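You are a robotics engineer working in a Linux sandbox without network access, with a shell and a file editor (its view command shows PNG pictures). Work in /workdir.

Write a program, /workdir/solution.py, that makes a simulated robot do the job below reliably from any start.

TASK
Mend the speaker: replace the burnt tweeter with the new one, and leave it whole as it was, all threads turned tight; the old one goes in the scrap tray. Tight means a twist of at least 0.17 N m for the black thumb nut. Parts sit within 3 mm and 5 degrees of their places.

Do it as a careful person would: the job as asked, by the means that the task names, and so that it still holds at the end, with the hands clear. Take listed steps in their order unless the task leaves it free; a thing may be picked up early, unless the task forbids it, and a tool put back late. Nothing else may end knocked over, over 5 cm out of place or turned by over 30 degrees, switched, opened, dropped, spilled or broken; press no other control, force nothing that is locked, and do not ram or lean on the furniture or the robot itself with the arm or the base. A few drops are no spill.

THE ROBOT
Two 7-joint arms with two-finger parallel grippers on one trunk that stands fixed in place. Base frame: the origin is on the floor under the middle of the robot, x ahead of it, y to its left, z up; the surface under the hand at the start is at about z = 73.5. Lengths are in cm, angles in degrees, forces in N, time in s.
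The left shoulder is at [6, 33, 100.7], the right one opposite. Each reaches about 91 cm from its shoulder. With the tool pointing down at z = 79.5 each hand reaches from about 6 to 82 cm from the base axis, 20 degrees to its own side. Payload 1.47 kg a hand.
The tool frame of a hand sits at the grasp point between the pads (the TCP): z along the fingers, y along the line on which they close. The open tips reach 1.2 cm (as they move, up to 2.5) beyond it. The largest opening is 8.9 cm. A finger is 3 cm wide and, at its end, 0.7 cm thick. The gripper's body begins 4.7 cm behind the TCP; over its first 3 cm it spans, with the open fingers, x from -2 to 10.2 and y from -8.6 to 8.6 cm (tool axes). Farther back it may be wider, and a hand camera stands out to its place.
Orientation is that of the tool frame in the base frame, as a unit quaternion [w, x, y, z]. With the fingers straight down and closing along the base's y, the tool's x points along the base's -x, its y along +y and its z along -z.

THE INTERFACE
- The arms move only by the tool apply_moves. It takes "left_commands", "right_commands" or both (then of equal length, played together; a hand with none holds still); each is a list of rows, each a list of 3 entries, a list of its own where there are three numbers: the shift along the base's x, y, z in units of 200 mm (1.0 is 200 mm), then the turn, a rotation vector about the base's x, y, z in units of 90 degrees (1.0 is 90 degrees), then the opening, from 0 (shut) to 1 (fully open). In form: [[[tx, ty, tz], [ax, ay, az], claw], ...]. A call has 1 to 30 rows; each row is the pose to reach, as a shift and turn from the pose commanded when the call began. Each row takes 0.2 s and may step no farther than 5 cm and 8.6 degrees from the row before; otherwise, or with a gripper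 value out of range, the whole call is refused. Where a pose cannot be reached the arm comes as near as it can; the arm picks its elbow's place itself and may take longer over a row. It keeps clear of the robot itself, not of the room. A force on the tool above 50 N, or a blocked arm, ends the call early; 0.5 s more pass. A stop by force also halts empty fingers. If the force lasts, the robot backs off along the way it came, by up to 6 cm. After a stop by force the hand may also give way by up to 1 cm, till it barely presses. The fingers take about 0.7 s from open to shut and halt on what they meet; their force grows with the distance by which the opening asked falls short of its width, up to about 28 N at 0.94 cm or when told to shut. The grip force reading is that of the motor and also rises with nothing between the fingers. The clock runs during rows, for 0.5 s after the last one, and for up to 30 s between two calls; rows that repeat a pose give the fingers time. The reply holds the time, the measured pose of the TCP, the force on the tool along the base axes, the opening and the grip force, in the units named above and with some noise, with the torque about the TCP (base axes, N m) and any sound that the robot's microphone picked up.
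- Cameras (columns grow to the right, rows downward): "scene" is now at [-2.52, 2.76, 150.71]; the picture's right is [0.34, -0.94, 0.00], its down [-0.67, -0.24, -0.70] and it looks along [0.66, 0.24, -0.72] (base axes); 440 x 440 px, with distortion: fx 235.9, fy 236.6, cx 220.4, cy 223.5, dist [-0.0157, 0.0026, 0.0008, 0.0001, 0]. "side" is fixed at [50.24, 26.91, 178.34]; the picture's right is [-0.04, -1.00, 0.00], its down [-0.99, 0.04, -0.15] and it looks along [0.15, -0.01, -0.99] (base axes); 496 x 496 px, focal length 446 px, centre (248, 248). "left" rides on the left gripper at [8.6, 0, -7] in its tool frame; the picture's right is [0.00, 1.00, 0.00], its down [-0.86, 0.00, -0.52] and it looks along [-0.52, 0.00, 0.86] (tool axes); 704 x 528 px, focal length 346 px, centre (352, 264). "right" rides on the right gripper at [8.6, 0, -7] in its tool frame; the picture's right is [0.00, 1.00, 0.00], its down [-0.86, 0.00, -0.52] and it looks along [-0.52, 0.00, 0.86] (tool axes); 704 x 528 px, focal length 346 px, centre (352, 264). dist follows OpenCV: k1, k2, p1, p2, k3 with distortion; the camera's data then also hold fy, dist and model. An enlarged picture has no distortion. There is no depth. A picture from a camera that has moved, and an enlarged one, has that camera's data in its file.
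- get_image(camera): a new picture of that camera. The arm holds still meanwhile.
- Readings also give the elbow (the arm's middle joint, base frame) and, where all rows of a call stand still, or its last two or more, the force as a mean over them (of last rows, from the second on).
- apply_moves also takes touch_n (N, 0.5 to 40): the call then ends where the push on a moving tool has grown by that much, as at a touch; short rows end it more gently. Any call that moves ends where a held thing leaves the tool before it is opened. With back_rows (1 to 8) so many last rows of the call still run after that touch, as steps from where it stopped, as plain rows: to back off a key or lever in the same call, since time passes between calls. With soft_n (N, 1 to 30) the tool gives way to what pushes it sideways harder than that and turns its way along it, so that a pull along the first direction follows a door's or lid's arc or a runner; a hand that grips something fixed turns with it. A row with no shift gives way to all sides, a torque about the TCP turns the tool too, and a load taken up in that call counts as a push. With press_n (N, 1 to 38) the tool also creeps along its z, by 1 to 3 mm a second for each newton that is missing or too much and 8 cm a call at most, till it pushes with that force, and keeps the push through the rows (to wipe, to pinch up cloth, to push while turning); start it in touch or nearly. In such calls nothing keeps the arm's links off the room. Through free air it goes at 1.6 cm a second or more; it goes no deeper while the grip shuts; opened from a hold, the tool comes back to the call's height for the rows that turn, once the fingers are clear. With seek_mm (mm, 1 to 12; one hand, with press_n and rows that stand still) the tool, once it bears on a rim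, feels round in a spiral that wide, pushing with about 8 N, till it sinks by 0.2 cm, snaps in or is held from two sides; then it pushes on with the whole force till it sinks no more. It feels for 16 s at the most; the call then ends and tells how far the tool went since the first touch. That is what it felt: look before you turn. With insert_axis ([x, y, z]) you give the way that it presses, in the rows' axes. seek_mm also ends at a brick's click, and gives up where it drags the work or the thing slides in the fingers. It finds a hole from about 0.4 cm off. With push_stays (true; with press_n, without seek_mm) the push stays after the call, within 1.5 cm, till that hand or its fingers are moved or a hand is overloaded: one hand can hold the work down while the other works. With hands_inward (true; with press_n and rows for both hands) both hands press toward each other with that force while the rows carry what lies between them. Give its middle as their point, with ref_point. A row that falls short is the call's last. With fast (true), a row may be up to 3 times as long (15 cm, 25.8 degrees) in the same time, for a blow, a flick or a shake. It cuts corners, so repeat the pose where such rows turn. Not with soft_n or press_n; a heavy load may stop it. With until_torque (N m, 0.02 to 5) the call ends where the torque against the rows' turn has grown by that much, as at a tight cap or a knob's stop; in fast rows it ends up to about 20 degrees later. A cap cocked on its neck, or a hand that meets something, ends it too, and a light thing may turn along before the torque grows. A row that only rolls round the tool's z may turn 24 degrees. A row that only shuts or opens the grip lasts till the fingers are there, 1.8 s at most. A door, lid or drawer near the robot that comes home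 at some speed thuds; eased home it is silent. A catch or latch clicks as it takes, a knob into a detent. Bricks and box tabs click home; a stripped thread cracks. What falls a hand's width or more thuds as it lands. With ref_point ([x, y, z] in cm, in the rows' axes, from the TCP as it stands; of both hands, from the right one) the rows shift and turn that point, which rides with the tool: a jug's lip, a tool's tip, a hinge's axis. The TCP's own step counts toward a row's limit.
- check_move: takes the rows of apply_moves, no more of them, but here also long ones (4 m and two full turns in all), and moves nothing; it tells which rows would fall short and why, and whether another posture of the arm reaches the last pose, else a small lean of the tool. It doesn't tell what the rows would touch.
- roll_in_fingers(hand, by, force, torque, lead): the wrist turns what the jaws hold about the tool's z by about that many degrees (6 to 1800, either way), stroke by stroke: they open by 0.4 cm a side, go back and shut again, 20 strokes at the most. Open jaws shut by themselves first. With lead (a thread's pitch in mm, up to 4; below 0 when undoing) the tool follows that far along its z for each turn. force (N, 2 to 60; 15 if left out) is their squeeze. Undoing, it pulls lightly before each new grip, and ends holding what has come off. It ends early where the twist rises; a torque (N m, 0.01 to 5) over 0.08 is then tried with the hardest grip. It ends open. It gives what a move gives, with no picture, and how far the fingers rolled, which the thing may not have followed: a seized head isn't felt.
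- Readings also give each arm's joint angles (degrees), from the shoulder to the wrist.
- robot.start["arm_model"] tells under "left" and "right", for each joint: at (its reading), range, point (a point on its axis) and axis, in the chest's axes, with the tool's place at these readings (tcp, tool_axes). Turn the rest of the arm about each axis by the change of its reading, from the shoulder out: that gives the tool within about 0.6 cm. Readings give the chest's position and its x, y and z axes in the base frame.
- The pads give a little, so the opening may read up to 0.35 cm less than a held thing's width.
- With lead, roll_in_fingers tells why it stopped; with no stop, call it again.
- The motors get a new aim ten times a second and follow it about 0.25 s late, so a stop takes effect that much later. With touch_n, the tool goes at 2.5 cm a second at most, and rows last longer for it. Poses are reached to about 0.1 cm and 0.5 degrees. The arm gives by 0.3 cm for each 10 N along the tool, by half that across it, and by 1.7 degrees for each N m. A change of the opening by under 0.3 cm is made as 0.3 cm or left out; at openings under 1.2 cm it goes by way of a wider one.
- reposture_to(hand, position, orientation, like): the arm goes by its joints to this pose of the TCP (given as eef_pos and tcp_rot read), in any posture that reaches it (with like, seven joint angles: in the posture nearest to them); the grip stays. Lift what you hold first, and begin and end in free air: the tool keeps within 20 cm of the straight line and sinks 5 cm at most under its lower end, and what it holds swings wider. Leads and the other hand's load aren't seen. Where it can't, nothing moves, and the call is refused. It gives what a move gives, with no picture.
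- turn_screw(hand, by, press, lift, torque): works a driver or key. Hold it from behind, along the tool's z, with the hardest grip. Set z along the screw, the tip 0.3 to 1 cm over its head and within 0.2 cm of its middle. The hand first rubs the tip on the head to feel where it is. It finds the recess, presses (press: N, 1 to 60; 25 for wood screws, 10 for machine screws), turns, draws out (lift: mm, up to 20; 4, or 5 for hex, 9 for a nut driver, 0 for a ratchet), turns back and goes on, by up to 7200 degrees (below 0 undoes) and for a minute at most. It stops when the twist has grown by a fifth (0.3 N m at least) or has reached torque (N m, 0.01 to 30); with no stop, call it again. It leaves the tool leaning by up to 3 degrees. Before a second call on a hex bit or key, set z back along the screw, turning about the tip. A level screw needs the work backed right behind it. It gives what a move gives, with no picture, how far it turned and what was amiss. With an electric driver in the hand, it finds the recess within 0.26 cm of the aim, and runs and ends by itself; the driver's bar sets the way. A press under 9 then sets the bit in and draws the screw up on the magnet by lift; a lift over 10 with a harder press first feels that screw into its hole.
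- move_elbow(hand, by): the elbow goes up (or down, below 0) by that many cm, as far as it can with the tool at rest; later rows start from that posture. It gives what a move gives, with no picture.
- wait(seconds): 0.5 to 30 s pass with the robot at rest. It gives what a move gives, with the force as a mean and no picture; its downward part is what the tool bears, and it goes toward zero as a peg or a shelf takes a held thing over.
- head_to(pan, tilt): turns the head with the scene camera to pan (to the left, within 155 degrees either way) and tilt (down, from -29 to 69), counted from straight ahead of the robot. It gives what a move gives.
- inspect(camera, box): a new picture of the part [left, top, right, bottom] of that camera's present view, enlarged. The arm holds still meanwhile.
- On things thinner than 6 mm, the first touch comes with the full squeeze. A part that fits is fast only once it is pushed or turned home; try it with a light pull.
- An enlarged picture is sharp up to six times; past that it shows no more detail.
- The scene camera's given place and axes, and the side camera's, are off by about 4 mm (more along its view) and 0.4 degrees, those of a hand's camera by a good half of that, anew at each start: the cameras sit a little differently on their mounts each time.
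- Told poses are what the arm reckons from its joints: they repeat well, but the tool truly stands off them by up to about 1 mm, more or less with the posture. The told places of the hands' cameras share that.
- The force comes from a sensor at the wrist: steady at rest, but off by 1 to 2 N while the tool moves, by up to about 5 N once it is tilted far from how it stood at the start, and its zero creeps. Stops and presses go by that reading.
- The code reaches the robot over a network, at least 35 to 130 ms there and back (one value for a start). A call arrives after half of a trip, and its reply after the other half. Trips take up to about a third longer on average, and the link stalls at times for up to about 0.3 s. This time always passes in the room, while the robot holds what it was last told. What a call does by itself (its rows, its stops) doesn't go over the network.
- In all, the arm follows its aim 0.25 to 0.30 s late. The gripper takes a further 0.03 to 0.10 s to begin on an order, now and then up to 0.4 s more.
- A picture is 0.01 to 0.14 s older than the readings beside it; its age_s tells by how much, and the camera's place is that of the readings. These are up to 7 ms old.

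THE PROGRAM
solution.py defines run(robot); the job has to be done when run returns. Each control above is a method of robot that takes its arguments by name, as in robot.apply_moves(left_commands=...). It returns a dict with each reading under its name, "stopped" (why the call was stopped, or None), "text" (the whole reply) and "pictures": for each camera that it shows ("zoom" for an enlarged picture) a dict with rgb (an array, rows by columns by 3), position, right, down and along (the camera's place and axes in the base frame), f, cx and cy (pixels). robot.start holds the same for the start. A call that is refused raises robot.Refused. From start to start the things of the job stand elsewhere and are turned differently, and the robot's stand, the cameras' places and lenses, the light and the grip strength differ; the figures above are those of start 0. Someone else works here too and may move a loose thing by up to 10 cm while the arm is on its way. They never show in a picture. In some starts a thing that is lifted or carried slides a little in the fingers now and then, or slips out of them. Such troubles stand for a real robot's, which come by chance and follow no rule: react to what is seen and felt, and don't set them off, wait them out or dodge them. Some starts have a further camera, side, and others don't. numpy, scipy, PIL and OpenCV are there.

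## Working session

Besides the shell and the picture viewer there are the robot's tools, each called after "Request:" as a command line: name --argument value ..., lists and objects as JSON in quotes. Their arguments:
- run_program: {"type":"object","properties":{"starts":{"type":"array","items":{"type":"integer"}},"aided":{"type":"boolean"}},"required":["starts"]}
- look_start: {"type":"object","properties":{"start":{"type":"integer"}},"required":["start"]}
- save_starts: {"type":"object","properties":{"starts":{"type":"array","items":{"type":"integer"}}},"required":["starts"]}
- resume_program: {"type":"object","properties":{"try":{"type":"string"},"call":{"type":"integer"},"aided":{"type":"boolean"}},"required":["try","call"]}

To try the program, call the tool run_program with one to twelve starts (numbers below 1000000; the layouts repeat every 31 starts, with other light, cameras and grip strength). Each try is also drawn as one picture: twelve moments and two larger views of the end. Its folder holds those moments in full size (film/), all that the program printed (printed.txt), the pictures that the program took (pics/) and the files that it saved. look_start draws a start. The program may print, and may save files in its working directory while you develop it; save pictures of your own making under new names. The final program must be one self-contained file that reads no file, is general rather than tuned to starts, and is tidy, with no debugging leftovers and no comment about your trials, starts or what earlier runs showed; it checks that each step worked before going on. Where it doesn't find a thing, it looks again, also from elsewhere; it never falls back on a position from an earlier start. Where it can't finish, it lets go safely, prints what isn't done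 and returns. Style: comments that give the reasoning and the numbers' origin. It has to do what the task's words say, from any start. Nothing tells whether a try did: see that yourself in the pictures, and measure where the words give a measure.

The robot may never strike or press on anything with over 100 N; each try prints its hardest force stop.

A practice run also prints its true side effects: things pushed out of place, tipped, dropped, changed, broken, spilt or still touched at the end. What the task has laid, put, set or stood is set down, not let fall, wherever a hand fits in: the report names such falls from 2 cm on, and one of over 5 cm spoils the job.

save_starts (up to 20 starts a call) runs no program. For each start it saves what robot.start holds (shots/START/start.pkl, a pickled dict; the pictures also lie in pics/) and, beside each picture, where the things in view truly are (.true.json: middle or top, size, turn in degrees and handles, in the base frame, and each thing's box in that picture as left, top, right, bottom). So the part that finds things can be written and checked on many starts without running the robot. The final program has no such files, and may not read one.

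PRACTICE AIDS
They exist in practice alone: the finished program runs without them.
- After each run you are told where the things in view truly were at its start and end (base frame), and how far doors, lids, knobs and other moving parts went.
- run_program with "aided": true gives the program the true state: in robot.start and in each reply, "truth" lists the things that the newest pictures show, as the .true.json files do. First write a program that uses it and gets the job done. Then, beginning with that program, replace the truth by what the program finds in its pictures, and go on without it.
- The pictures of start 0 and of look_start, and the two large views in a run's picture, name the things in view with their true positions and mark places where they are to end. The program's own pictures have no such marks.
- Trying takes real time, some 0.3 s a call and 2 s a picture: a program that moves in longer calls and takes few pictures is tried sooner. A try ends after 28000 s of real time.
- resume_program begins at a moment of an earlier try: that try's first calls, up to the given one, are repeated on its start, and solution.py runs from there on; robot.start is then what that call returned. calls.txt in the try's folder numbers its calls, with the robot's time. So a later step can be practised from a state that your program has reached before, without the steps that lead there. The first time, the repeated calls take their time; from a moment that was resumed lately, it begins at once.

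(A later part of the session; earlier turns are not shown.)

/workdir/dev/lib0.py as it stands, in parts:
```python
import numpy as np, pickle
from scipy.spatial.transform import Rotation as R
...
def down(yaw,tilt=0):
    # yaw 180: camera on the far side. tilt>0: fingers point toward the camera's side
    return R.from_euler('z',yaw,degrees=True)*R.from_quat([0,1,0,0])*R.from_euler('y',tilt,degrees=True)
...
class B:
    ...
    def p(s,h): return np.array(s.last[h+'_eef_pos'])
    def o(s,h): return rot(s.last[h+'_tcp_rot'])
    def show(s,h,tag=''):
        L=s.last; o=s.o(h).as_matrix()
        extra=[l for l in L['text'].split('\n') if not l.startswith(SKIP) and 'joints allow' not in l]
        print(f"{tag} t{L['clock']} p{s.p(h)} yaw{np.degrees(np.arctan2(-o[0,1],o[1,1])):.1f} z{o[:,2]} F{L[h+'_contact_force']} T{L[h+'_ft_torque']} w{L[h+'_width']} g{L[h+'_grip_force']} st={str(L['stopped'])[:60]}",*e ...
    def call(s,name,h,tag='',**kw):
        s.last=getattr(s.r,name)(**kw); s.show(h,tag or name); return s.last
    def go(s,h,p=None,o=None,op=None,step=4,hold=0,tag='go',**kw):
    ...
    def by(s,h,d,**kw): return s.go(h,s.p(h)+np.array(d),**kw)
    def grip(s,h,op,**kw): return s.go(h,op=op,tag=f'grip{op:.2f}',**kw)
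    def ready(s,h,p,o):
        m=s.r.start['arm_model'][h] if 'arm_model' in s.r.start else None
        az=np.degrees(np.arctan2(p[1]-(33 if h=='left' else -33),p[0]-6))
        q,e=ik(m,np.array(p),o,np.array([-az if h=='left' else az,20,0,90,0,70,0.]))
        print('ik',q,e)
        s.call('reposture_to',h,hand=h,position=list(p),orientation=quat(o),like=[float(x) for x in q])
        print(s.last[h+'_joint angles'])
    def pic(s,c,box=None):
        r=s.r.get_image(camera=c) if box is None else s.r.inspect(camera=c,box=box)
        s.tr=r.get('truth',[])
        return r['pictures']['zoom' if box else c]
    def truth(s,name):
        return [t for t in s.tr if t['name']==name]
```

Request:
resume_program --try "006_start1" --call 126 --aided true

```text
start 1: the program ran to its end; ended at 580 s after 55 calls; force stops 0; side effects: none; picture: runs/007_start1/film.png
truly, at the start (base frame, cm): cherry wall speaker middle [67.3, 21.6, 78.3], turned -40.0 degrees; new tweeter middle [57.4, 1.5, 75.1], turned 39.0 degrees; aluminium face plate middle [62.1, 26.0, 81.7], turned -40.0 degrees; black thumb nut middle [59.2, 22.5, 83.1], turned -40.0 degrees; black thumb nut middle [65.0, 29.4, 83.1], turned -40.0 degrees; burnt tweeter middle [62.1, 26.0, 80.8], turned -40.0 degrees; scrap top [66.0, 44.5, 73.9], turned -90.0 degrees; scrap tray middle [66.0, 44.5, 74.7], turned -90.0 degrees
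truly, at the end (base frame, cm): cherry wall speaker middle [64.0, 21.8, 78.3], turned -38.0 degrees; new tweeter middle [57.4, 1.5, 75.1], turned 39.0 degrees; aluminium face plate middle [58.7, 26.0, 81.7], turned -38.0 degrees; black thumb nut middle [55.9, 22.5, 83.1], turned 133.0 degrees; black thumb nut middle [61.5, 29.5, 83.1], turned -38.0 degrees; burnt tweeter middle [58.7, 26.0, 80.8], turned -38.0 degrees; scrap top [66.0, 44.5, 73.9], turned -90.0 degrees; scrap tray middle [66.0, 44.5, 74.7], turned -90.0 degrees
0. -1.] F[0.3, 0.4, 0.1] T[0.03, -0.02, -0.05] w2.35 g28.1 st=None
    [([59.1, 22.6, 83.1], 128.0, 0), ([65.0, 29.4, 83.1], -40.0, 0)] [([67.2, 21.6, 78.3], -40.0)]
ccw t556.2 p[59.25 22.67 85.25] yaw-150.5 z[ 0.  0. -1.] F[0.2, -0.4, 0.3] T[-0.01, -0.14, -0.01] w2.35 g27.9 st=None
grip0.42 t557.9 p[59.24 22.67 85.25] yaw-150.5 z[ 0.  0. -1.] F[-0.7, 0.0, 0.0] T[0.01, -0.12, 0.0] w3.75 g0.0 st=None
go t558.9 p[59.16 22.68 90.21] yaw-150.5 z[ 0.  0. -1.] F[-0.8, 0.3, -0.2] T[-0.03, -0.12, 0.0] w3.75 g0.1 st=None
grip0.85 t560.2 p[59.18 22.68 90.26] yaw-150.5 z[ 0.  0. -1.] F[-0.9, 0.3, 0.1] T[-0.04, -0.13, 0.0] w7.55 g0.1 st=None
go t561.4 p[62.14 25.93 89.95] yaw-129.8 z[-0.01 -0.   -1.  ] F[-0.6, 0.2, -0.1] T[-0.03, -0.1, 0.01] w7.55 g0.1 st=None
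go t564.7 p[62.15 25.99 83.47] yaw-129.9 z[-0.  0. -1.] F[-0.9, 0.1, 0.1] T[0.0, -0.16, 0.01] w7.55 g0.1 st=None
grip0.00 t566.5 p[62.07 26.08 83.56] yaw-130.1 z[-0.  0. -1.] F[-1.3, 2.4, 1.5] T[0.38, 0.52, -0.23] w5.6 g27.8 st=None
    [([59.1, 22.6, 83.1], 131.0, 0), ([65.0, 29.4, 83.1], -40.0, 0)] [([67.2, 21.6, 78.3], -40.0)]
pull t567.9 p[61.98 26.05 83.52] yaw-129.9 z[ 0.  0. -1.] F[7.3, 1.9, 0.1] T[-0.02, -0.19, -0.23] w5.6 g28.1 st=None
pull t569.1 p[61.54 25.99 83.55] yaw-129.1 z[ 0.01 -0.   -1.  ] F[9.3, 0.1, 0.1] T[0.31, 0.11, 0.44] w5.6 g27.9 st=None
pull t570.4 p[61.03 25.98 83.57] yaw-128.9 z[ 0. -0. -1.] F[9.2, -0.5, 0.0] T[0.35, -0.02, 0.62] w5.6 g28.0 st=None
pull t571.6 p[60.58 25.98 83.59] yaw-128.8 z[ 0. -0. -1.] F[9.9, -0.2, -0.1] T[-0.07, -0.53, 0.6] w5.6 g27.6 st=None
pull t572.9 p[60.18 25.99 83.59] yaw-128.8 z[ 0.01 -0.   -1.  ] F[10.6, -1.1, -0.1] T[0.43, -0.05, 0.75] w5.6 g27.6 st=None
pull t574.1 p[59.69 26.03 83.57] yaw-128.7 z[ 0.01 -0.   -1.  ] F[10.6, 0.1, -1.2] T[-0.31, -0.38, 0.35] w5.6 g27.8 st=None
pull t575.4 p[59.14 26.   83.57] yaw-128.7 z[ 0.01 -0.   -1.  ] F[10.7, -0.4, -0.2] T[0.49, 0.02, 0.66] w5.6 g28.2 st=None
pull t576.6 p[58.66 26.03 83.61] yaw-128.8 z[ 0.01 -0.   -1.  ] F[10.5, -0.5, 0.0] T[-0.15, -0.56, 0.6] w5.6 g28.3 st=None
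    [([55.9, 22.5, 83.1], 133.0, 0), ([61.5, 29.5, 83.1], -38.0, 0)] [([64.0, 21.8, 78.3], -38.0)]
grip0.85 t578.8 p[58.65 26.03 83.61] yaw-128.7 z[ 0.01 -0.   -1.  ] F[-0.6, 0.3, -0.1] T[-0.03, -0.1, 0.0] w7.55 g0.1 st=None
    [([55.9, 22.5, 83.1], 133.0, 0), ([61.5, 29.5, 83.1], -38.0, 0)] [([64.0, 21.8, 78.3], -38.0)]
go t580.0 p[58.1  26.06 89.52] yaw-129.7 z[-0.   -0.01 -1.  ] F[-0.7, 0.1, -0.3] T[-0.01, -0.09, 0.0] w7.55 g0.0 st=None
```

```bash
cd /workdir; cat runs/007_start1/printed.txt | sed -E 's/st=None//; s/z\[[^F]*//' | cut -c1-170
```

```text
go t513.2 p[59.23 22.59 85.18] yaw179.7 F[-0.8, 0.2, 0.3] T[-0.03, -0.13, 0.01] w3.55 g0.0 
grip0.00 t515.2 p[59.22 22.64 85.18] yaw179.8 F[-0.6, 0.2, 0.2] T[0.11, -0.15, 0.01] w2.35 g27.1 
cw t516.7 p[59.23 22.63 85.17] yaw177.0 F[-0.9, -0.4, 0.5] T[0.08, -0.2, 0.08] w2.35 g27.5 
cw t518.1 p[59.23 22.63 85.17] yaw174.3 F[-0.6, 0.6, 0.2] T[-0.01, -0.14, 0.22] w2.35 g28.0 
cw t519.6 p[59.23 22.63 85.17] yaw171.2 F[-0.6, 0.5, 0.1] T[-0.23, -0.06, 0.12] w2.4 g27.9 
    [([59.1, 22.6, 83.1], 107.0, 0), ([65.0, 29.4, 83.1], -40.0, 0)] [([67.2, 21.6, 78.3], -40.0)]
cw t521.1 p[59.23 22.62 85.16] yaw168.1 F[0.0, -0.2, 0.1] T[-0.1, -0.12, 0.06] w2.4 g28.2 
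cw t522.6 p[59.23 22.62 85.16] yaw165.1 F[-0.5, -0.2, 0.0] T[0.1, -0.15, 0.06] w2.4 g28.1 
cw t524.0 p[59.23 22.62 85.16] yaw161.8 F[-0.8, 0.3, 0.4] T[-0.14, -0.14, 0.11] w2.4 g27.6 
    [([59.1, 22.6, 83.1], 107.0, 0), ([65.0, 29.4, 83.1], -40.0, 0)] [([67.2, 21.6, 78.3], -40.0)]
cw t525.6 p[59.23 22.61 85.16] yaw158.9 F[-1.4, 0.7, 0.8] T[-0.16, -0.1, 0.05] w2.35 g27.5 
cw t527.1 p[59.23 22.61 85.16] yaw155.8 F[-1.4, 0.2, 0.0] T[0.02, -0.19, -0.08] w2.35 g27.8 
cw t528.5 p[59.22 22.61 85.15] yaw152.9 F[-0.5, -0.2, -0.1] T[0.0, -0.2, 0.04] w2.33 g27.6 
    [([59.1, 22.6, 83.1], 106.0, 0), ([65.0, 29.4, 83.1], -40.0, 0)] [([67.2, 21.6, 78.3], -40.0)]
cw t530.1 p[59.21 22.61 85.15] yaw150.0 F[-1.3, -0.1, 0.3] T[-0.11, -0.12, 0.15] w2.33 g27.7 
cw t531.5 p[59.21 22.61 85.15] yaw147.1 F[-0.6, 0.2, -0.1] T[0.02, -0.1, 0.2] w2.35 g27.7 
cw t533.0 p[59.21 22.61 85.15] yaw144.4 F[-1.6, 0.4, 0.6] T[-0.16, -0.08, 0.13] w2.35 g27.9 
    [([59.1, 22.6, 83.1], 105.0, 0), ([65.0, 29.4, 83.1], -40.0, 0)] [([67.2, 21.6, 78.3], -40.0)]
cw t534.6 p[59.2  22.61 85.15] yaw141.2 F[-0.9, 0.2, 0.3] T[-0.12, -0.09, 0.14] w2.35 g28.1 
cw t536.0 p[59.2  22.61 85.15] yaw138.1 F[-1.1, 0.1, 0.4] T[0.01, -0.18, 0.09] w2.4 g28.2 
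grip0.42 t537.7 p[59.19 22.61 85.15] yaw138.1 F[-1.1, 0.3, 0.2] T[-0.05, -0.17, 0.0] w3.67 g0.1 
go t539.5 p[59.24 22.6  85.22] yaw179.9 F[-1.1, 0.4, -0.2] T[-0.05, -0.17, 0.0] w3.67 g0.0 
grip0.00 t541.4 p[59.23 22.62 85.23] yaw179.8 F[-1.8, 0.1, 0.9] T[0.08, -0.08, -0.07] w2.33 g27.5 
ccw t542.8 p[59.23 22.63 85.23] yaw-177.4 F[-0.5, 0.7, 0.1] T[-0.04, -0.08, -0.03] w2.33 g27.9 
ccw t544.2 p[59.24 22.63 85.23] yaw-174.4 F[0.1, 0.0, 0.0] T[0.0, -0.14, -0.09] w2.35 g28.1 
ccw t545.7 p[59.23 22.64 85.23] yaw-171.5 F[-1.5, 0.6, 0.5] T[-0.22, -0.24, -0.08] w2.35 g28.2 
    [([59.1, 22.6, 83.1], 110.0, 0), ([65.0, 29.4, 83.1], -40.0, 0)] [([67.2, 21.6, 78.3], -40.0)]
ccw t547.3 p[59.23 22.64 85.23] yaw-168.5 F[-1.2, 1.0, 0.2] T[-0.08, -0.16, -0.03] w2.35 g27.5 
ccw t548.7 p[59.23 22.64 85.23] yaw-165.5 F[-1.8, 1.2, 1.4] T[0.05, -0.05, -0.16] w2.35 g28.2 
ccw t550.2 p[59.23 22.64 85.23] yaw-162.5 F[-0.6, 0.4, 0.2] T[-0.21, -0.27, -0.06] w2.35 g27.6 
    [([59.1, 22.6, 83.1], 119.0, 0), ([65.0, 29.4, 83.1], -40.0, 0)] [([67.2, 21.6, 78.3], -40.0)]
ccw t551.8 p[59.23 22.65 85.23] yaw-159.4 F[-1.1, 0.3, 0.2] T[-0.11, -0.19, -0.08] w2.35 g27.8 
ccw t553.2 p[59.23 22.65 85.23] yaw-156.3 F[0.2, 0.1, 0.2] T[-0.1, -0.23, -0.06] w2.35 g27.9 
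ccw t554.7 p[59.23 22.65 85.23] yaw-153.3 F[0.3, 0.4, 0.1] T[0.03, -0.02, -0.05] w2.35 g28.1 
    [([59.1, 22.6, 83.1], 128.0, 0), ([65.0, 29.4, 83.1], -40.0, 0)] [([67.2, 21.6, 78.3], -40.0)]
ccw t556.2 p[59.25 22.67 85.25] yaw-150.5 F[0.2, -0.4, 0.3] T[-0.01, -0.14, -0.01] w2.35 g27.9 
grip0.42 t557.9 p[59.24 22.67 85.25] yaw-150.5 F[-0.7, 0.0, 0.0] T[0.01, -0.12, 0.0] w3.75 g0.0 
go t558.9 p[59.16 22.68 90.21] yaw-150.5 F[-0.8, 0.3, -0.2] T[-0.03, -0.12, 0.0] w3.75 g0.1 
grip0.85 t560.2 p[59.18 22.68 90.26] yaw-150.5 F[-0.9, 0.3, 0.1] T[-0.04, -0.13, 0.0] w7.55 g0.1 
go t561.4 p[62.14 25.93 89.95] yaw-129.8 F[-0.6, 0.2, -0.1] T[-0.03, -0.1, 0.01] w7.55 g0.1 
go t564.7 p[62.15 25.99 83.47] yaw-129.9 F[-0.9, 0.1, 0.1] T[0.0, -0.16, 0.01] w7.55 g0.1 
grip0.00 t566.5 p[62.07 26.08 83.56] yaw-130.1 F[-1.3, 2.4, 1.5] T[0.38, 0.52, -0.23] w5.6 g27.8 
    [([59.1, 22.6, 83.1], 131.0, 0), ([65.0, 29.4, 83.1], -40.0, 0)] [([67.2, 21.6, 78.3], -40.0)]
pull t567.9 p[61.98 26.05 83.52] yaw-129.9 F[7.3, 1.9, 0.1] T[-0.02, -0.19, -0.23] w5.6 g28.1 
pull t569.1 p[61.54 25.99 83.55] yaw-129.1 F[9.3, 0.1, 0.1] T[0.31, 0.11, 0.44] w5.6 g27.9 
pull t570.4 p[61.03 25.98 83.57] yaw-128.9 F[9.2, -0.5, 0.0] T[0.35, -0.02, 0.62] w5.6 g28.0 
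pull t571.6 p[60.58 25.98 83.59] yaw-128.8 F[9.9, -0.2, -0.1] T[-0.07, -0.53, 0.6] w5.6 g27.6 
pull t572.9 p[60.18 25.99 83.59] yaw-128.8 F[10.6, -1.1, -0.1] T[0.43, -0.05, 0.75] w5.6 g27.6 
pull t574.1 p[59.69 26.03 83.57] yaw-128.7 F[10.6, 0.1, -1.2] T[-0.31, -0.38, 0.35] w5.6 g27.8 
pull t575.4 p[59.14 26.   83.57] yaw-128.7 F[10.7, -0.4, -0.2] T[0.49, 0.02, 0.66] w5.6 g28.2 
pull t576.6 p[58.66 26.03 83.61] yaw-128.8 F[10.5, -0.5, 0.0] T[-0.15, -0.56, 0.6] w5.6 g28.3 
    [([55.9, 22.5, 83.1], 133.0, 0), ([61.5, 29.5, 83.1], -38.0, 0)] [([64.0, 21.8, 78.3], -38.0)]
grip0.85 t578.8 p[58.65 26.03 83.61] yaw-128.7 F[-0.6, 0.3, -0.1] T[-0.03, -0.1, 0.0] w7.55 g0.1 
    [([55.9, 22.5, 83.1], 133.0, 0), ([61.5, 29.5, 83.1], -38.0, 0)] [([64.0, 21.8, 78.3], -38.0)]
go t580.0 p[58.1  26.06 89.52] yaw-129.7 F[-0.7, 0.1, -0.3] T[-0.01, -0.09, 0.0] w7.55 g0.0 
```

```bash
cd /workdir; cat > dev/e4.py <<'E'
def run(robot):
    b=B(robot); h='left'; b.op[h]=0.4
    def meas(tag):
        T=[]
        for k in range(6):
            r=robot.wait(seconds=0.5); T.append(r[h+'_ft_torque'][2])
        b.last=r; o=b.o(h).as_matrix()
        b.pic(h); t=max(b.truth('black thumb nut'),key=lambda t:t['centre'][0])
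        print('M',tag,f"yaw {np.degrees(np.arctan2(-o[0,1],o[1,1])):.1f} nut {t['yaw']} w {r[h+'_width']} mean {np.mean(T):.3f}",T)
    c=np.array([65.0,29.45,0])
    b.by(h,[0,0,4]); b.go(h,c+[0,0,89],down(180)); b.go(h,c+[0,0,85.1]); b.go(h,c+[0,0,85.1])
    b.grip(h,0,hold=3)
    meas('start')
    for i in range(14):
        b.call('apply_moves',h,'ccw',left_commands=[[[0,0,0],[0,0,3/90],0.0]]*2); meas('ccw')
    for i in range(26):
        b.call('apply_moves',h,'cw',left_commands=[[[0,0,0],[0,0,-3/90],0.0]]*2); meas('cw')
E
cat dev/lib0.py dev/e4.py > solution.py
```

```text
(no output)
```

Request:
resume_program --try "006_start1" --call 126 --aided true

```text
start 1: the program ran to its end; ended at 838 s after 332 calls; force stops 0; side effects: tr plate is still touched; tr nut1 is still touched; picture: runs/008_start1/film.png
truly, at the start (base frame, cm): cherry wall speaker middle [67.3, 21.6, 78.3], turned -40.0 degrees; new tweeter middle [57.4, 1.5, 75.1], turned 39.0 degrees; aluminium face plate middle [62.1, 26.0, 81.7], turned -40.0 degrees; black thumb nut middle [59.2, 22.5, 83.1], turned -40.0 degrees; black thumb nut middle [65.0, 29.4, 83.1], turned -40.0 degrees; burnt tweeter middle [62.1, 26.0, 80.8], turned -40.0 degrees; scrap top [66.0, 44.5, 73.9], turned -90.0 degrees; scrap tray middle [66.0, 44.5, 74.7], turned -90.0 degrees
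truly, at the end (base frame, cm): cherry wall speaker middle [67.2, 21.6, 78.3], turned -40.0 degrees; new tweeter middle [57.4, 1.5, 75.1], turned 39.0 degrees; aluminium face plate middle [62.1, 26.0, 81.7], turned -40.0 degrees; black thumb nut middle [59.1, 22.6, 83.1], turned 108.0 degrees; black thumb nut middle [65.0, 29.4, 83.1], turned -64.0 degrees; burnt tweeter middle [62.0, 26.0, 80.8], turned -40.0 degrees; scrap top [66.0, 44.5, 73.9], turned -90.0 degrees; scrap tray middle [66.0, 44.5, 74.7], turned -90.0 degrees; leaflet middle [97.8, 51.8, 86.8], turned -84.0 degrees
.88 29.5  84.89] yaw-180.0 z[-0. -0. -1.] F[-1.0, 0.2, 0.2] T[-0.02, -0.3, 0.09] w2.33 g28.0 st=None
M cw yaw 179.8 nut -43.0 w 2.33 mean 0.068 [0.04, 0.15, -0.01, 0.01, 0.12, 0.1]
cw t745.3 p[64.88 29.51 84.89] yaw177.0 z[-0. -0. -1.] F[-0.6, -0.5, 0.2] T[0.17, -0.13, 0.2] w2.33 g28.3 st=None
M cw yaw 176.8 nut -46.0 w 2.33 mean 0.062 [0.12, 0.08, -0.02, 0.05, -0.01, 0.15]
cw t753.1 p[64.88 29.52 84.89] yaw174.3 z[-0. -0. -1.] F[-2.0, -0.2, 0.6] T[0.03, -0.15, 0.19] w2.33 g28.3 st=None
M cw yaw 173.9 nut -48.0 w 2.33 mean 0.143 [0.21, -0.03, 0.22, 0.19, 0.13, 0.14]
cw t760.9 p[64.88 29.52 84.89] yaw171.3 z[-0. -0. -1.] F[-1.0, 0.1, 0.3] T[0.19, -0.29, 0.33] w2.33 g27.5 st=None
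M cw yaw 171.1 nut -51.0 w 2.33 mean 0.032 [0.27, 0.1, -0.1, -0.09, 0.07, -0.06]
cw t768.9 p[64.88 29.53 84.89] yaw168.5 z[-0. -0. -1.] F[-1.4, -0.3, 0.6] T[0.13, -0.08, 0.36] w2.33 g28.1 st=None
M cw yaw 168.1 nut -54.0 w 2.33 mean 0.135 [0.17, 0.18, 0.11, 0.19, 0.12, 0.04]
cw t776.8 p[64.88 29.54 84.89] yaw165.5 z[-0. -0. -1.] F[-0.4, -0.6, 0.2] T[0.02, -0.16, 0.41] w2.33 g28.0 st=None
M cw yaw 165.1 nut -56.0 w 2.35 mean 0.170 [0.16, 0.17, 0.29, 0.13, 0.14, 0.13]
cw t784.6 p[64.88 29.54 84.89] yaw162.8 z[-0. -0. -1.] F[-1.8, 1.5, 0.1] T[0.14, -0.27, 0.36] w2.35 g28.0 st=None
M cw yaw 162.3 nut -59.0 w 2.35 mean 0.180 [0.38, 0.2, 0.18, 0.03, 0.2, 0.09]
cw t792.4 p[64.89 29.54 84.89] yaw159.7 z[-0. -0. -1.] F[-2.6, 2.2, 0.3] T[0.16, -0.17, 0.45] w2.35 g27.9 st=None
M cw yaw 159.1 nut -61.0 w 2.35 mean 0.120 [0.24, 0.07, 0.08, 0.13, 0.0, 0.2]
cw t800.2 p[64.89 29.55 84.88] yaw156.7 z[-0. -0. -1.] F[-0.6, 2.8, 0.1] T[0.05, -0.12, 0.41] w2.35 g27.9 st=None
M cw yaw 156.2 nut -62.0 w 2.35 mean 0.247 [0.32, 0.37, 0.25, 0.28, 0.12, 0.14]
cw t808.0 p[64.9  29.55 84.88] yaw153.4 z[ 0. -0. -1.] F[-0.1, 2.5, 0.4] T[0.04, -0.12, 0.31] w2.35 g27.6 st=None
M cw yaw 153.0 nut -63.0 w 2.35 mean 0.210 [0.33, 0.2, 0.23, 0.15, 0.24, 0.11]
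cw t815.8 p[64.91 29.55 84.88] yaw150.6 z[ 0. -0. -1.] F[0.9, 2.8, 0.3] T[0.06, -0.06, 0.35] w2.4 g27.8 st=None
M cw yaw 150.1 nut -63.0 w 2.4 mean 0.167 [0.17, 0.22, 0.08, 0.14, 0.22, 0.17]
cw t823.7 p[64.92 29.55 84.88] yaw147.4 z[-0. -0. -1.] F[1.4, 1.9, 0.4] T[0.16, -0.21, 0.3] w2.4 g27.5 st=None
M cw yaw 147.0 nut -63.0 w 2.4 mean 0.118 [0.17, 0.05, 0.24, 0.1, -0.02, 0.17]
cw t831.5 p[64.93 29.54 84.88] yaw144.4 z[-0.  0. -1.] F[1.1, 3.0, 0.4] T[-0.01, -0.1, 0.32] w2.4 g27.5 st=None
M cw yaw 144.0 nut -64.0 w 2.4 mean 0.090 [0.21, 0.18, 0.0, 0.01, 0.11, 0.03]
```

```bash
cd /workdir; grep -E "^M" $(ls -d runs/* | tail -1)/printed.txt
```

```text
M start yaw -179.9 nut -40.0 w 2.35 mean 0.030 [0.07, 0.04, 0.0, 0.05, 0.03, -0.01]
M ccw yaw -177.1 nut -38.0 w 2.35 mean 0.018 [0.01, -0.03, 0.02, 0.03, 0.04, 0.04]
M ccw yaw -174.3 nut -35.0 w 2.35 mean 0.008 [0.0, 0.01, 0.0, 0.01, 0.02, 0.01]
M ccw yaw -171.1 nut -32.0 w 2.35 mean 0.003 [0.0, 0.01, 0.01, -0.02, 0.0, 0.02]
M ccw yaw -168.4 nut -30.0 w 2.35 mean 0.018 [0.04, 0.03, 0.02, 0.04, 0.0, -0.02]
M ccw yaw -165.4 nut -27.0 w 2.35 mean 0.008 [0.02, 0.01, -0.03, 0.03, 0.03, -0.01]
M ccw yaw -162.1 nut -24.0 w 2.35 mean 0.010 [-0.01, 0.01, 0.02, 0.01, 0.02, 0.01]
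M ccw yaw -159.1 nut -21.0 w 2.33 mean 0.007 [0.02, 0.03, 0.01, -0.02, -0.02, 0.02]
M ccw yaw -156.1 nut -18.0 w 2.33 mean 0.020 [0.03, 0.04, 0.01, 0.03, 0.0, 0.01]
M ccw yaw -153.3 nut -15.0 w 2.33 mean 0.002 [0.0, 0.02, -0.01, -0.01, -0.01, 0.02]
M ccw yaw -150.1 nut -12.0 w 2.33 mean -0.007 [-0.02, -0.01, -0.02, 0.02, 0.01, -0.02]
M ccw yaw -147.5 nut -10.0 w 2.33 mean 0.007 [0.02, -0.01, 0.0, 0.01, 0.0, 0.02]
M ccw yaw -144.4 nut -6.0 w 2.33 mean -0.008 [0.01, -0.01, -0.03, -0.03, 0.02, -0.01]
M ccw yaw -141.0 nut -3.0 w 2.33 mean 0.000 [0.0, 0.02, -0.01, 0.0, -0.01, 0.0]
M ccw yaw -138.4 nut -1.0 w 2.33 mean -0.013 [-0.03, -0.01, -0.02, -0.02, -0.01, 0.01]
M cw yaw -141.0 nut -3.0 w 2.33 mean -0.005 [-0.01, 0.01, -0.01, -0.01, 0.01, -0.02]
M cw yaw -144.0 nut -6.0 w 2.33 mean -0.012 [0.02, -0.03, -0.04, 0.01, -0.03, 0.0]
M cw yaw -147.2 nut -9.0 w 2.33 mean -0.008 [0.0, -0.03, 0.0, 0.0, -0.03, 0.01]
M cw yaw -150.0 nut -12.0 w 2.33 mean -0.002 [0.0, 0.01, 0.0, 0.02, -0.05, 0.01]
M cw yaw -153.3 nut -15.0 w 2.33 mean -0.012 [-0.01, 0.0, 0.0, -0.03, 0.0, -0.03]
M cw yaw -156.0 nut -18.0 w 2.33 mean 0.008 [0.0, 0.02, 0.03, -0.01, 0.01, 0.0]
M cw yaw -159.2 nut -21.0 w 2.33 mean -0.000 [-0.02, 0.02, 0.01, 0.02, -0.02, -0.01]
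M cw yaw -162.2 nut -24.0 w 2.33 mean 0.007 [0.02, 0.03, 0.01, 0.0, 0.0, -0.02]
M cw yaw -165.2 nut -27.0 w 2.33 mean 0.013 [0.0, 0.01, 0.01, 0.0, 0.02, 0.04]
M cw yaw -168.2 nut -30.0 w 2.33 mean 0.013 [0.02, 0.05, 0.0, 0.0, 0.01, 0.0]
M cw yaw -171.2 nut -33.0 w 2.33 mean 0.003 [0.0, 0.02, -0.01, 0.01, 0.01, -0.01]
M cw yaw -174.0 nut -36.0 w 2.33 mean 0.003 [-0.06, 0.01, 0.05, 0.03, -0.04, 0.03]
M cw yaw -177.3 nut -39.0 w 2.33 mean 0.025 [0.08, 0.0, -0.09, 0.09, 0.04, 0.03]
M cw yaw 179.8 nut -43.0 w 2.33 mean 0.068 [0.04, 0.15, -0.01, 0.01, 0.12, 0.1]
M cw yaw 176.8 nut -46.0 w 2.33 mean 0.062 [0.12, 0.08, -0.02, 0.05, -0.01, 0.15]
M cw yaw 173.9 nut -48.0 w 2.33 mean 0.143 [0.21, -0.03, 0.22, 0.19, 0.13, 0.14]
M cw yaw 171.1 nut -51.0 w 2.33 mean 0.032 [0.27, 0.1, -0.1, -0.09, 0.07, -0.06]
M cw yaw 168.1 nut -54.0 w 2.33 mean 0.135 [0.17, 0.18, 0.11, 0.19, 0.12, 0.04]
M cw yaw 165.1 nut -56.0 w 2.35 mean 0.170 [0.16, 0.17, 0.29, 0.13, 0.14, 0.13]
M cw yaw 162.3 nut -59.0 w 2.35 mean 0.180 [0.38, 0.2, 0.18, 0.03, 0.2, 0.09]
M cw yaw 159.1 nut -61.0 w 2.35 mean 0.120 [0.24, 0.07, 0.08, 0.13, 0.0, 0.2]
M cw yaw 156.2 nut -62.0 w 2.35 mean 0.247 [0.32, 0.37, 0.25, 0.28, 0.12, 0.14]
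M cw yaw 153.0 nut -63.0 w 2.35 mean 0.210 [0.33, 0.2, 0.23, 0.15, 0.24, 0.11]
M cw yaw 150.1 nut -63.0 w 2.4 mean 0.167 [0.17, 0.22, 0.08, 0.14, 0.22, 0.17]
M cw yaw 147.0 nut -63.0 w 2.4 mean 0.118 [0.17, 0.05, 0.24, 0.1, -0.02, 0.17]
M cw yaw 144.0 nut -64.0 w 2.4 mean 0.090 [0.21, 0.18, 0.0, 0.01, 0.11, 0.03]
```

```bash
cd /workdir; python3 - <<'E'
s=open('dev/lib0.py').read()
s=s.replace("import numpy as np, pickle","import numpy as np, pickle, time")
s=s.replace("s.last=getattr(s.r,name)(**kw); s.show(h,tag or name)","t0=time.time(); s.last=getattr(s.r,name)(**kw); s.show(h,(tag or name)+f' r{time.time()-t0:.1f}')")
s=s.replace("""        r=s.r.get_image(camera=c) if box is None else s.r.inspect(camera=c,box=box)
""","""        t0=time.time()
        r=s.r.get_image(camera=c) if box is None else s.r.inspect(camera=c,box=box)
        s.n=getattr(s,'n',0)+1; print(f'pic {s.n} {tag} r{time.time()-t0:.1f}')
        pickle.dump(dict(pic=r['pictures']['zoom' if box else c],truth=r.get('truth'),last={k:v for k,v in s.last.items() if k!='pictures'},cam=c,tag=tag),open(f'p{s.n:03d}_{tag}.pkl','wb'))
        for t in r.get('truth',[]):
            if 'centre' in t and t['name']!='leaflet': print('      ',t['name'][:9],t['centre'],t['yaw'],t['tilt'])
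""").replace("def pic(s,c,box=None)","def pic(s,c,tag='',box=None)")
s=s.replace("*extra)","*[e[:80] for e in extra if not e.startswith('stopped in row')])")
s+='''
    def fine(s,h,p,o=None,**kw):
        s.go(h,p,o,**kw)
        if np.linalg.norm(s.p(h)-p)>0.03: s.go(h,p,o,tag='fix')
    def roll(s,h,plan,tag='roll',**kw):
        # plan: list of (angle, dz, opening) rows
        return s.call('apply_moves',h,tag,**{h+'_commands':[[[0,0,dz/20],[0,0,a/90],op] for a,dz,op in plan]},**kw)
'''
open('dev/lib0.py','w').write(s)
E
cat > dev/e5.py <<'E'
SH=np.array([6,33.])
def az(p): return np.degrees(np.arctan2(p[1]-33,p[0]-6))
def run(robot):
    b=B(robot); h='left'
    b.ready('right',[45,-25,108],down(180,20))
    b.ready(h,[56,22,116],down(180,20))
    b.pic(h,'survey'); b.pic('right','survey'); b.pic(h,'survey')
    def state():
        n=sorted([np.array(t['centre']) for t in b.truth('black thumb nut')],key=lambda p:p[0]); pl=b.truth('aluminium face plate')[0]
        return n,np.array(pl['centre']),pl['yaw']+90
    nuts,pc,pa=state(); tray=np.array(b.truth('scrap')[0]['top']); new=np.array(b.truth('new tweeter')[0]['centre'])
    far=max(np.linalg.norm(n[:2]-SH) for n in nuts)
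    b.go(h,[pc[0]-6,pc[1],95],down(180,15)); b.pic(h,'plate')
    if far>70.5:
        u=np.array([np.cos(np.radians(pa)),np.sin(np.radians(pa)),0])
        g=pc-2*u; g[2]=83.45
        b.go(h,g+[0,0,4],down(180+pa),op=.85); b.pic(h,'prepull')
        b.go(h,g,step=.8,touch_n=6); b.grip(h,0)
        b.by(h,[-(far-70.3)-.3,0,0],step=.6,tag='pull')
        b.grip(h,.85); b.by(h,[0,0,5]); b.pic(h,'pulled')
        nuts,pc,pa=state()
    for dy,z in [(-90,93),(0,98),(90,93),(0,89)]:
        b.go(h,[pc[0]-1,pc[1],z],down(180+az(pc)+dy),op=1.0); b.pic(h,'calib')
    parks=[np.array([60,tray[1]+11,0]),np.array([67,tray[1]+11,0])]
    for n,park in zip(nuts,parks):
        y0=180+az(n)-120
        b.go(h,[n[0],n[1],88],down(180+az(n)),op=.42); b.pic(h,'nut')
        b.roll(h,[(-24*(i+1),0,.42) for i in range(5)])
        b.fine(h,np.array([n[0],n[1],85.15]),down(y0))
        for k in range(12):
            rows=[(0,0,0.)]+[(24*(i+1),0,0.) for i in range(10)]+[(240,0.067,0.)]
            if k<8:
                rows+=[(240,0.067,.42)]+[(240-24*(i+1),0.067,.42) for i in range(10)]
                b.roll(h,rows); print(b.last[h+'_joint angles'])
            else:
                b.roll(h,rows+[(240,0.25,0.)]*3,tag='test')
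                if b.last[h+'_contact_force'][2]>-2.5: break
                b.roll(h,[(0,-.18,0.),(0,-.18,.42)]+[(-24*(i+1),-.18,.42) for i in range(10)])
        b.pic(h,'off')
        b.by(h,[0,0,1.5]); b.roll(h,[(-24*(i+1),0,0.) for i in range(5)]); b.op[h]=0; b.pic(h,'held')
        b.go(h,park+[0,0,87.5],down(180)); b.go(h,park+[0,0,77.0]); b.pic(h,'held')
        b.go(h,park+[0,0,75.5],step=.2,touch_n=3); b.grip(h,.45); b.pic(h,'released'); b.by(h,[0,0,6]); b.pic(h,'parked'); b.go(h,park+[0,0,90])
    b.go(h,[pc[0],pc[1],92],down(180+pa),op=.85); b.pic(h,'plate')
    b.fine(h,np.array([pc[0],pc[1],83.45])); b.grip(h,0); b.pic(h,'plateheld')
    b.by(h,[0,0,3.2],step=.5); b.pic(h,'plateheld')
    park=np.array([63,tray[1]+20,0])
    b.go(h,park+[0,0,86.5],down(180)); b.go(h,park+[0,0,77]); b.pic(h,'plateheld')
    b.go(h,park+[0,0,75.3],step=.2,touch_n=3); b.grip(h,.85); b.by(h,[0,0,8]); b.pic(h,'parked'); b.go(h,park+[0,0,92]); b.pic(h,'parked')
    b.go(h,[pc[0],pc[1],92],down(180+pa),op=.72); b.pic(h,'burnt')
    b.go(h,[pc[0],pc[1],87]); b.pic(h,'burnt')
    b.fine(h,np.array([pc[0],pc[1],83.55])); b.grip(h,0); b.pic(h,'burntheld')
    b.by(h,[0,0,5],step=.6); b.pic(h,'burntheld')
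    b.go(h,[tray[0],tray[1],88.5],down(180)); b.pic(h,'tray'); b.go(h,[tray[0],tray[1],79.2])
    b.go(h,[tray[0],tray[1],77.5],step=.2,touch_n=3); b.grip(h,.7); b.by(h,[0,0,13]); b.pic(h,'tray')
    b.go(h,[pc[0],pc[1],92],down(180+pa)); b.pic(h,'hole')
    b.go(h,[pc[0],pc[1],87]); b.pic(h,'hole'); b.pic(h,'holez',box=[252,150,452,300])
E
cat dev/lib0.py dev/e5.py > solution.py
```

```text
(no output)
```

Request:
run_program --starts '[30]' --aided true

```text
start 30: the program ran to its end; ended at 234 s after 120 calls; force stops 0; side effects: none; picture: runs/009_start30/film.png
truly, at the start (base frame, cm): cherry wall speaker middle [74.5, 15.0, 78.3], turned -104.0 degrees; new tweeter middle [55.3, 0.4, 75.1], turned 95.0 degrees; aluminium face plate middle [76.1, 21.6, 81.7], turned -104.0 degrees; black thumb nut middle [71.7, 22.7, 83.1], turned -104.0 degrees; black thumb nut middle [80.5, 20.5, 83.1], turned -104.0 degrees; burnt tweeter middle [76.1, 21.6, 80.8], turned -104.0 degrees; scrap top [66.0, 39.5, 73.9], turned -90.0 degrees; scrap tray middle [66.0, 39.5, 74.7], turned -90.0 degrees
truly, at the end (base frame, cm): cherry wall speaker middle [70.5, 15.6, 78.3], turned -98.0 degrees; new tweeter middle [55.3, 0.4, 75.1], turned 95.0 degrees; aluminium face plate middle [63.1, 59.5, 74.2], turned -90.0 degrees; black thumb nut middle [58.6, 59.6, 75.6], turned 154.0 degrees; black thumb nut middle [67.6, 59.5, 75.6], turned 150.0 degrees; burnt tweeter middle [66.0, 39.5, 75.5], turned -90.0 degrees; scrap top [66.1, 39.5, 73.9], turned -90.0 degrees; scrap tray middle [66.1, 39.5, 74.7], turned -90.0 degrees; leaflet middle [98.6, 39.5, 86.8], turned -83.0 degrees; leaflet middle [98.6, -12.0, 86.8], turned 90.0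 degrees
90.0 0
go r1.9 t223.8 p[66.01 39.43 88.5 ] yaw179.9 z[ 0. -0. -1.] F[0.1, 0.1, -0.9] T[0.0, 0.02, 0.0] w4.59 g27.5 st=None
pic 33 tray r0.8
       cherry wa [70.5, 15.6, 78.3] -98.0 0
       new tweet [55.3, 0.4, 75.1] 95.0 0
       aluminium [63.1, 59.5, 74.2] -90.0 0
       black thu [58.6, 59.6, 75.6] 154.0 0
       black thu [67.6, 59.5, 75.6] 150.0 0
       burnt twe [66.0, 39.4, 85.9] -90.0 0
       scrap tra [66.0, 39.5, 74.7] -90.0 0
go r1.5 t226.0 p[66.01 39.55 79.25] yaw179.9 z[ 0. -0. -1.] F[0.0, 0.1, -1.1] T[0.0, 0.0, 0.01] w4.59 g27.6 st=None
go r2.4 t228.3 p[66.03 39.55 78.08] yaw179.9 z[ 0. -0. -1.] F[0.2, 0.1, 0.2] T[-0.02, 0.02, 0.0] w4.59 g27.5 st=stopped in row 9 (left hand): the force on the tool changed 
grip0.70 r0.9 t229.3 p[66.03 39.55 78.08] yaw179.9 z[ 0. -0. -1.] F[0.1, 0.0, 0.0] T[0.01, 0.03, 0.0] w6.21 g0.1 st=None
go r0.8 t230.7 p[65.91 39.57 90.93] yaw179.9 z[ 0. -0. -1.] F[0.0, 0.2, -0.6] T[-0.02, 0.02, -0.01] w6.21 g0.1 st=None
pic 34 tray r0.7
       cherry wa [70.5, 15.6, 78.3] -98.0 0
       new tweet [55.3, 0.4, 75.1] 95.0 0
       aluminium [63.1, 59.5, 74.2] -90.0 0
       black thu [58.6, 59.6, 75.6] 154.0 0
       black thu [67.6, 59.5, 75.6] 150.0 0
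       burnt twe [66.0, 39.5, 75.5] -90.0 0
       scrap tra [66.1, 39.5, 74.7] -90.0 0
go r1.0 t232.6 p[71.51 22.26 92.07] yaw172.0 z[-0. -0. -1.] F[0.1, -0.2, 0.2] T[0.04, 0.02, 0.0] w6.21 g0.1 st=None
pic 35 hole r0.8
       cherry wa [70.5, 15.6, 78.3] -98.0 0
       new tweet [55.3, 0.4, 75.1] 95.0 0
       aluminium [63.1, 59.5, 74.2] -90.0 0
       black thu [58.6, 59.6, 75.6] 154.0 0
       black thu [67.6, 59.5, 75.6] 150.0 0
       burnt twe [66.0, 39.5, 75.5] -90.0 0
       scrap tra [66.1, 39.5, 74.7] -90.0 0
go r0.8 t233.8 p[71.56 22.34 87.08] yaw172.0 z[ 0. -0. -1.] F[0.1, 0.0, 0.1] T[0.01, 0.0, -0.01] w6.21 g0.0 st=None
pic 36 hole r0.7
       cherry wa [70.5, 15.6, 78.3] -98.0 0
       new tweet [55.3, 0.4, 75.1] 95.0 0
       aluminium [63.1, 59.5, 74.2] -90.0 0
       black thu [58.6, 59.6, 75.6] 154.0 0
       black thu [67.6, 59.5, 75.6] 150.0 0
       burnt twe [66.0, 39.5, 75.5] -90.0 0
       scrap tra [66.1, 39.5, 74.7] -90.0 0
pic 37 holez r0.8
       cherry wa [70.5, 15.6, 78.3] -98.0 0
       new tweet [55.3, 0.4, 75.1] 95.0 0
       aluminium [63.1, 59.5, 74.2] -90.0 0
       black thu [58.6, 59.6, 75.6] 154.0 0
       black thu [67.6, 59.5, 75.6] 150.0 0
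       burnt twe [66.0, 39.5, 75.5] -90.0 0
       scrap tra [66.1, 39.5, 74.7] -90.0 0
```

```bash
cd /workdir; D=$(ls -d runs/* | tail -1); ls $D | head -60 | tr '\n' ' '; grep -vE "^      " $D/printed.txt | sed -E 's/st=None//; s/z\[[^F]*//; s/T\[[^,]*,[^,]*,/T/' | cut -c1-120 | head -75
```

```text
calls.txt film film.png p001_survey.pkl p002_survey.pkl p003_survey.pkl p004_plate.pkl p005_prepull.pkl p006_pulled.pkl p007_calib.pkl p008_calib.pkl p009_calib.pkl p010_calib.pkl p011_nut.pkl p012_off.pkl p013_held.pkl p014_held.pkl p015_released.pkl p016_parked.pkl p017_nut.pkl p018_off.pkl p019_held.pkl p020_held.pkl p021_released.pkl p022_parked.pkl p023_plate.pkl p024_plateheld.pkl p025_plateheld.pkl p026_plateheld.pkl p027_parked.pkl p028_parked.pkl p029_burnt.pkl p030_burnt.pkl p031_burntheld.pkl p032_burntheld.pkl p033_tray.pkl p034_tray.pkl p035_hole.pkl p036_hole.pkl p037_holez.pkl pics printed.txt solution.py ik [ 10.61 -31.25   2.66 133.64  -3.61  58.14  14.5 ] 0.0017222529989653235
reposture_to r2.2 t4.0 p[ 44.99 -25.04 108.04] yaw179.9 F[0.0, 0.1, 0.0] T 0.0] w8.88 g0.0 
[9.4, -31.3, 3.6, 133.6, -3.1, 58.2, 14.1]
ik [ 13.47  -7.74   0.9  100.24  -5.11  68.15  15.48] 0.002148978401354711
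reposture_to r2.1 t8.3 p[ 55.99  22.02 116.03] yaw-180.0 F[-0.1, -0.9, 0.5] T 0.04] w8.88 g0.1 
[19.6, -7.8, -4.6, 100.2, -6.3, 68.3, 16.3]
pic 1 survey r1.6
pic 2 survey r0.7
pic 3 survey r0.7
go r1.1 t10.8 p[70.13 21.57 94.93] yaw179.9 F[0.2, -0.9, 0.2] T 0.05] w8.88 g0.1 
pic 4 plate r0.8
go r0.7 t12.2 p[74.13 22.06 87.51] yaw166.0 F[0.9, 0.2, 0.0] T 0.01] w7.59 g0.0 
pic 5 prepull r0.9
go r1.0 t14.6 p[74.14 22.14 83.42] yaw166.1 F[0.3, 0.0, -0.1] T 0.01] w7.59 g0.1 
grip0.00 r2.9 t16.4 p[74.13 22.12 83.47] yaw166.1 F[0.3, -0.2, 0.5] T 0.02] w5.61 g28.4 
pull r6.3 t19.1 p[69.11 22.63 83.44] yaw168.4 F[11.2, 3.1, 0.1] T 0.84] w5.79 g28.1 
grip0.85 r2.0 t20.9 p[69.06 22.63 83.47] yaw168.3 F[0.4, 0.0, 0.2] T 0.01] w7.59 g0.0 
go r0.8 t22.0 p[68.64 22.06 88.44] yaw166.2 F[0.4, 0.1, 0.0] T 0.02] w7.59 g0.1 
pic 6 pulled r0.7
go r1.3 t24.9 p[70.42 22.39 93.  ] yaw80.3 F[0.1, 0.0, -0.1] T 0.01] w8.88 g0.0 
pic 7 calib r0.8
go r1.7 t28.1 p[70.59 22.22 98.03] yaw171.2 F[0.4, 0.2, -0.2] T 0.0] w8.88 g0.1 
pic 8 calib r1.0
go r1.3 t31.3 p[70.51 22.34 93.  ] yaw-99.4 F[0.1, 0.3, 0.4] T 0.0] w8.88 g0.0 
pic 9 calib r0.8
go r1.4 t34.5 p[70.42 22.3  88.94] yaw170.4 F[0.4, -0.1, 0.0] T 0.01] w8.88 g0.0 
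pic 10 calib r0.9
go r0.6 t36.1 p[66.98 22.97 87.99] yaw171.1 F[0.2, -0.2, -0.2] T 0.0] w3.75 g0.1 
pic 11 nut r0.6
roll r0.8 t37.9 p[67.07 22.85 88.04] yaw50.6 F[-0.1, 0.5, 0.1] T 0.01] w3.75 g0.0 
go r0.8 t39.5 p[66.97 22.93 85.17] yaw50.9 F[0.1, -0.1, -0.2] T 0.0] w3.75 g0.1 
fix r0.7 t41.1 p[66.93 22.94 85.06] yaw50.6 F[0.0, -0.2, -0.2] T 0.01] w3.75 g0.1 
roll r5.8 t46.7 p[66.99 22.95 85.16] yaw50.4 F[0.3, -0.1, 0.1] T 0.0] w3.69 g0.0 
[-9.3, 37.4, 24.4, 87.3, -17.4, 58.8, -109.9]
roll r6.0 t52.5 p[67.   22.9  85.26] yaw50.6 F[-0.1, 0.3, 0.2] T 0.01] w3.69 g0.1 
[-9.4, 37.3, 24.5, 87.3, -17.2, 58.8, -109.8]
roll r6.7 t58.4 p[66.99 22.91 85.26] yaw50.2 F[-0.1, -0.3, -0.5] T 0.0] w3.69 g0.1 
[-9.4, 37.4, 24.6, 87.2, -17.3, 59.0, -110.2]
roll r5.9 t64.4 p[67.03 22.94 85.38] yaw50.4 F[0.3, 0.0, 0.0] T 0.0] w3.69 g0.0 
[-9.5, 37.2, 24.6, 87.2, -17.2, 58.9, -110.0]
roll r5.3 t70.0 p[67.05 22.97 85.49] yaw50.4 F[0.5, 0.2, 0.2] T 0.0] w3.69 g0.0 
[-9.5, 37.2, 24.6, 87.1, -17.2, 59.1, -110.0]
roll r5.7 t76.4 p[67.04 22.94 85.62] yaw50.8 F[-0.1, 0.1, 0.0] T 0.0] w3.69 g0.0 
[-9.2, 37.4, 24.5, 86.3, -17.1, 60.1, -109.7]
roll r5.9 t82.0 p[67.06 22.99 85.62] yaw50.2 F[-0.1, -0.3, 0.4] T 0.0] w3.69 g0.2 
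[-9.3, 37.1, 24.5, 87.0, -17.3, 59.3, -110.2]
roll r6.8 t88.5 p[67.02 22.95 85.63] yaw50.9 F[0.1, 0.1, 0.3] T 0.0] w3.69 g0.0 
[-9.4, 37.0, 24.5, 87.0, -16.9, 59.3, -109.7]
test r6.6 t92.3 p[67.02 22.98 85.71] yaw-69.6 F[1.4, 2.2, -4.4] T 0.0] w2.4 g28.3 
roll r2.8 t95.6 p[67.   22.93 85.72] yaw50.6 F[0.2, -0.3, -0.4] T 0.01] w3.69 g0.1 
test r6.1 t99.7 p[67.02 22.89 85.96] yaw-69.4 F[0.2, 0.0, -0.2] T 0.0] w2.4 g28.2 
pic 12 off r1.0
go r1.0 t101.1 p[67.03 22.91 87.47] yaw-69.4 F[0.1, 0.1, 0.1] T 0.0] w3.69 g0.0 
roll r1.3 t102.7 p[66.99 22.94 87.51] yaw170.5 F[-0.4, -0.2, -0.1] T -0.01] w0.0 g23.0 
pic 13 held r0.8
go r1.8 t105.3 p[59.96 50.53 87.5 ] yaw-179.8 F[0.1, 0.1, -0.2] T -0.01] w0.0 g23.1 
go r0.7 t106.5 p[60.08 50.48 77.04] yaw-179.9 F[0.3, 0.2, 0.1] T 0.0] w0.0 g22.5 
pic 14 held r1.1
go r1.5 t108.8 p[60.01 50.41 75.96] yaw-179.9 F[-0.1, 0.1, 0.2] T -0.01] w0.0 g22.8 st=stopped in row 8 (left hand): the
grip0.45 r0.7 t110.0 p[60.03 50.48 75.93] yaw-179.9 F[0.0, 0.3, 0.2] T 0.01] w3.99 g0.1 
pic 15 released r0.7
go r0.8 t111.2 p[59.91 50.44 81.91] yaw-179.9 F[0.2, 0.2, 0.0] T 0.01] w3.99 g0.0 
pic 16 parked r0.7
go r0.9 t112.5 p[60.07 50.53 89.98] yaw-179.9 F[0.4, 0.1, -0.1] T 0.0] w3.99 g0.1 
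go r2.1 t115.8 p[76.07 21.86 88.1 ] yaw170.9 F[0.1, 0.1, -0.2] T 0.0] w3.69 g0.1 
pic 17 nut r0.8
roll r1.3 t118.5 p[76.06 21.72 88.08] yaw50.8 F[0.2, 0.1, -0.1] T 0.0] w3.69 g0.0 
go r0.8 t119.5 p[76.   21.74 85.1 ] yaw50.8 F[0.2, 0.1, -0.2] T 0.01] w3.69 g0.2 
fix r0.7 t120.6 p[75.98 21.6  85.18] yaw50.8 F[-0.3, 0.1, -0.4] T -0.01] w3.69 g0.1 
roll r7.4 t126.6 p[75.97 21.61 85.29] yaw50.7 F[0.0, -0.1, 0.0] T 0.01] w3.69 g0.1 
[2.8, 62.9, 17.5, 40.2, -15.6, 78.8, -115.2]
roll r9.0 t132.4 p[75.94 21.65 85.25] yaw50.9 F[0.4, 0.1, -0.1] T 0.0] w3.69 g0.1 
[2.5, 62.6, 17.8, 41.0, -16.0, 78.3, -114.7]
roll r8.8 t138.0 p[76.   21.63 85.4 ] yaw50.7 F[0.2, -0.2, -0.2] T -0.02] w3.69 g0.2 
[2.4, 62.5, 18.1, 41.1, -16.2, 78.2, -114.9]
```

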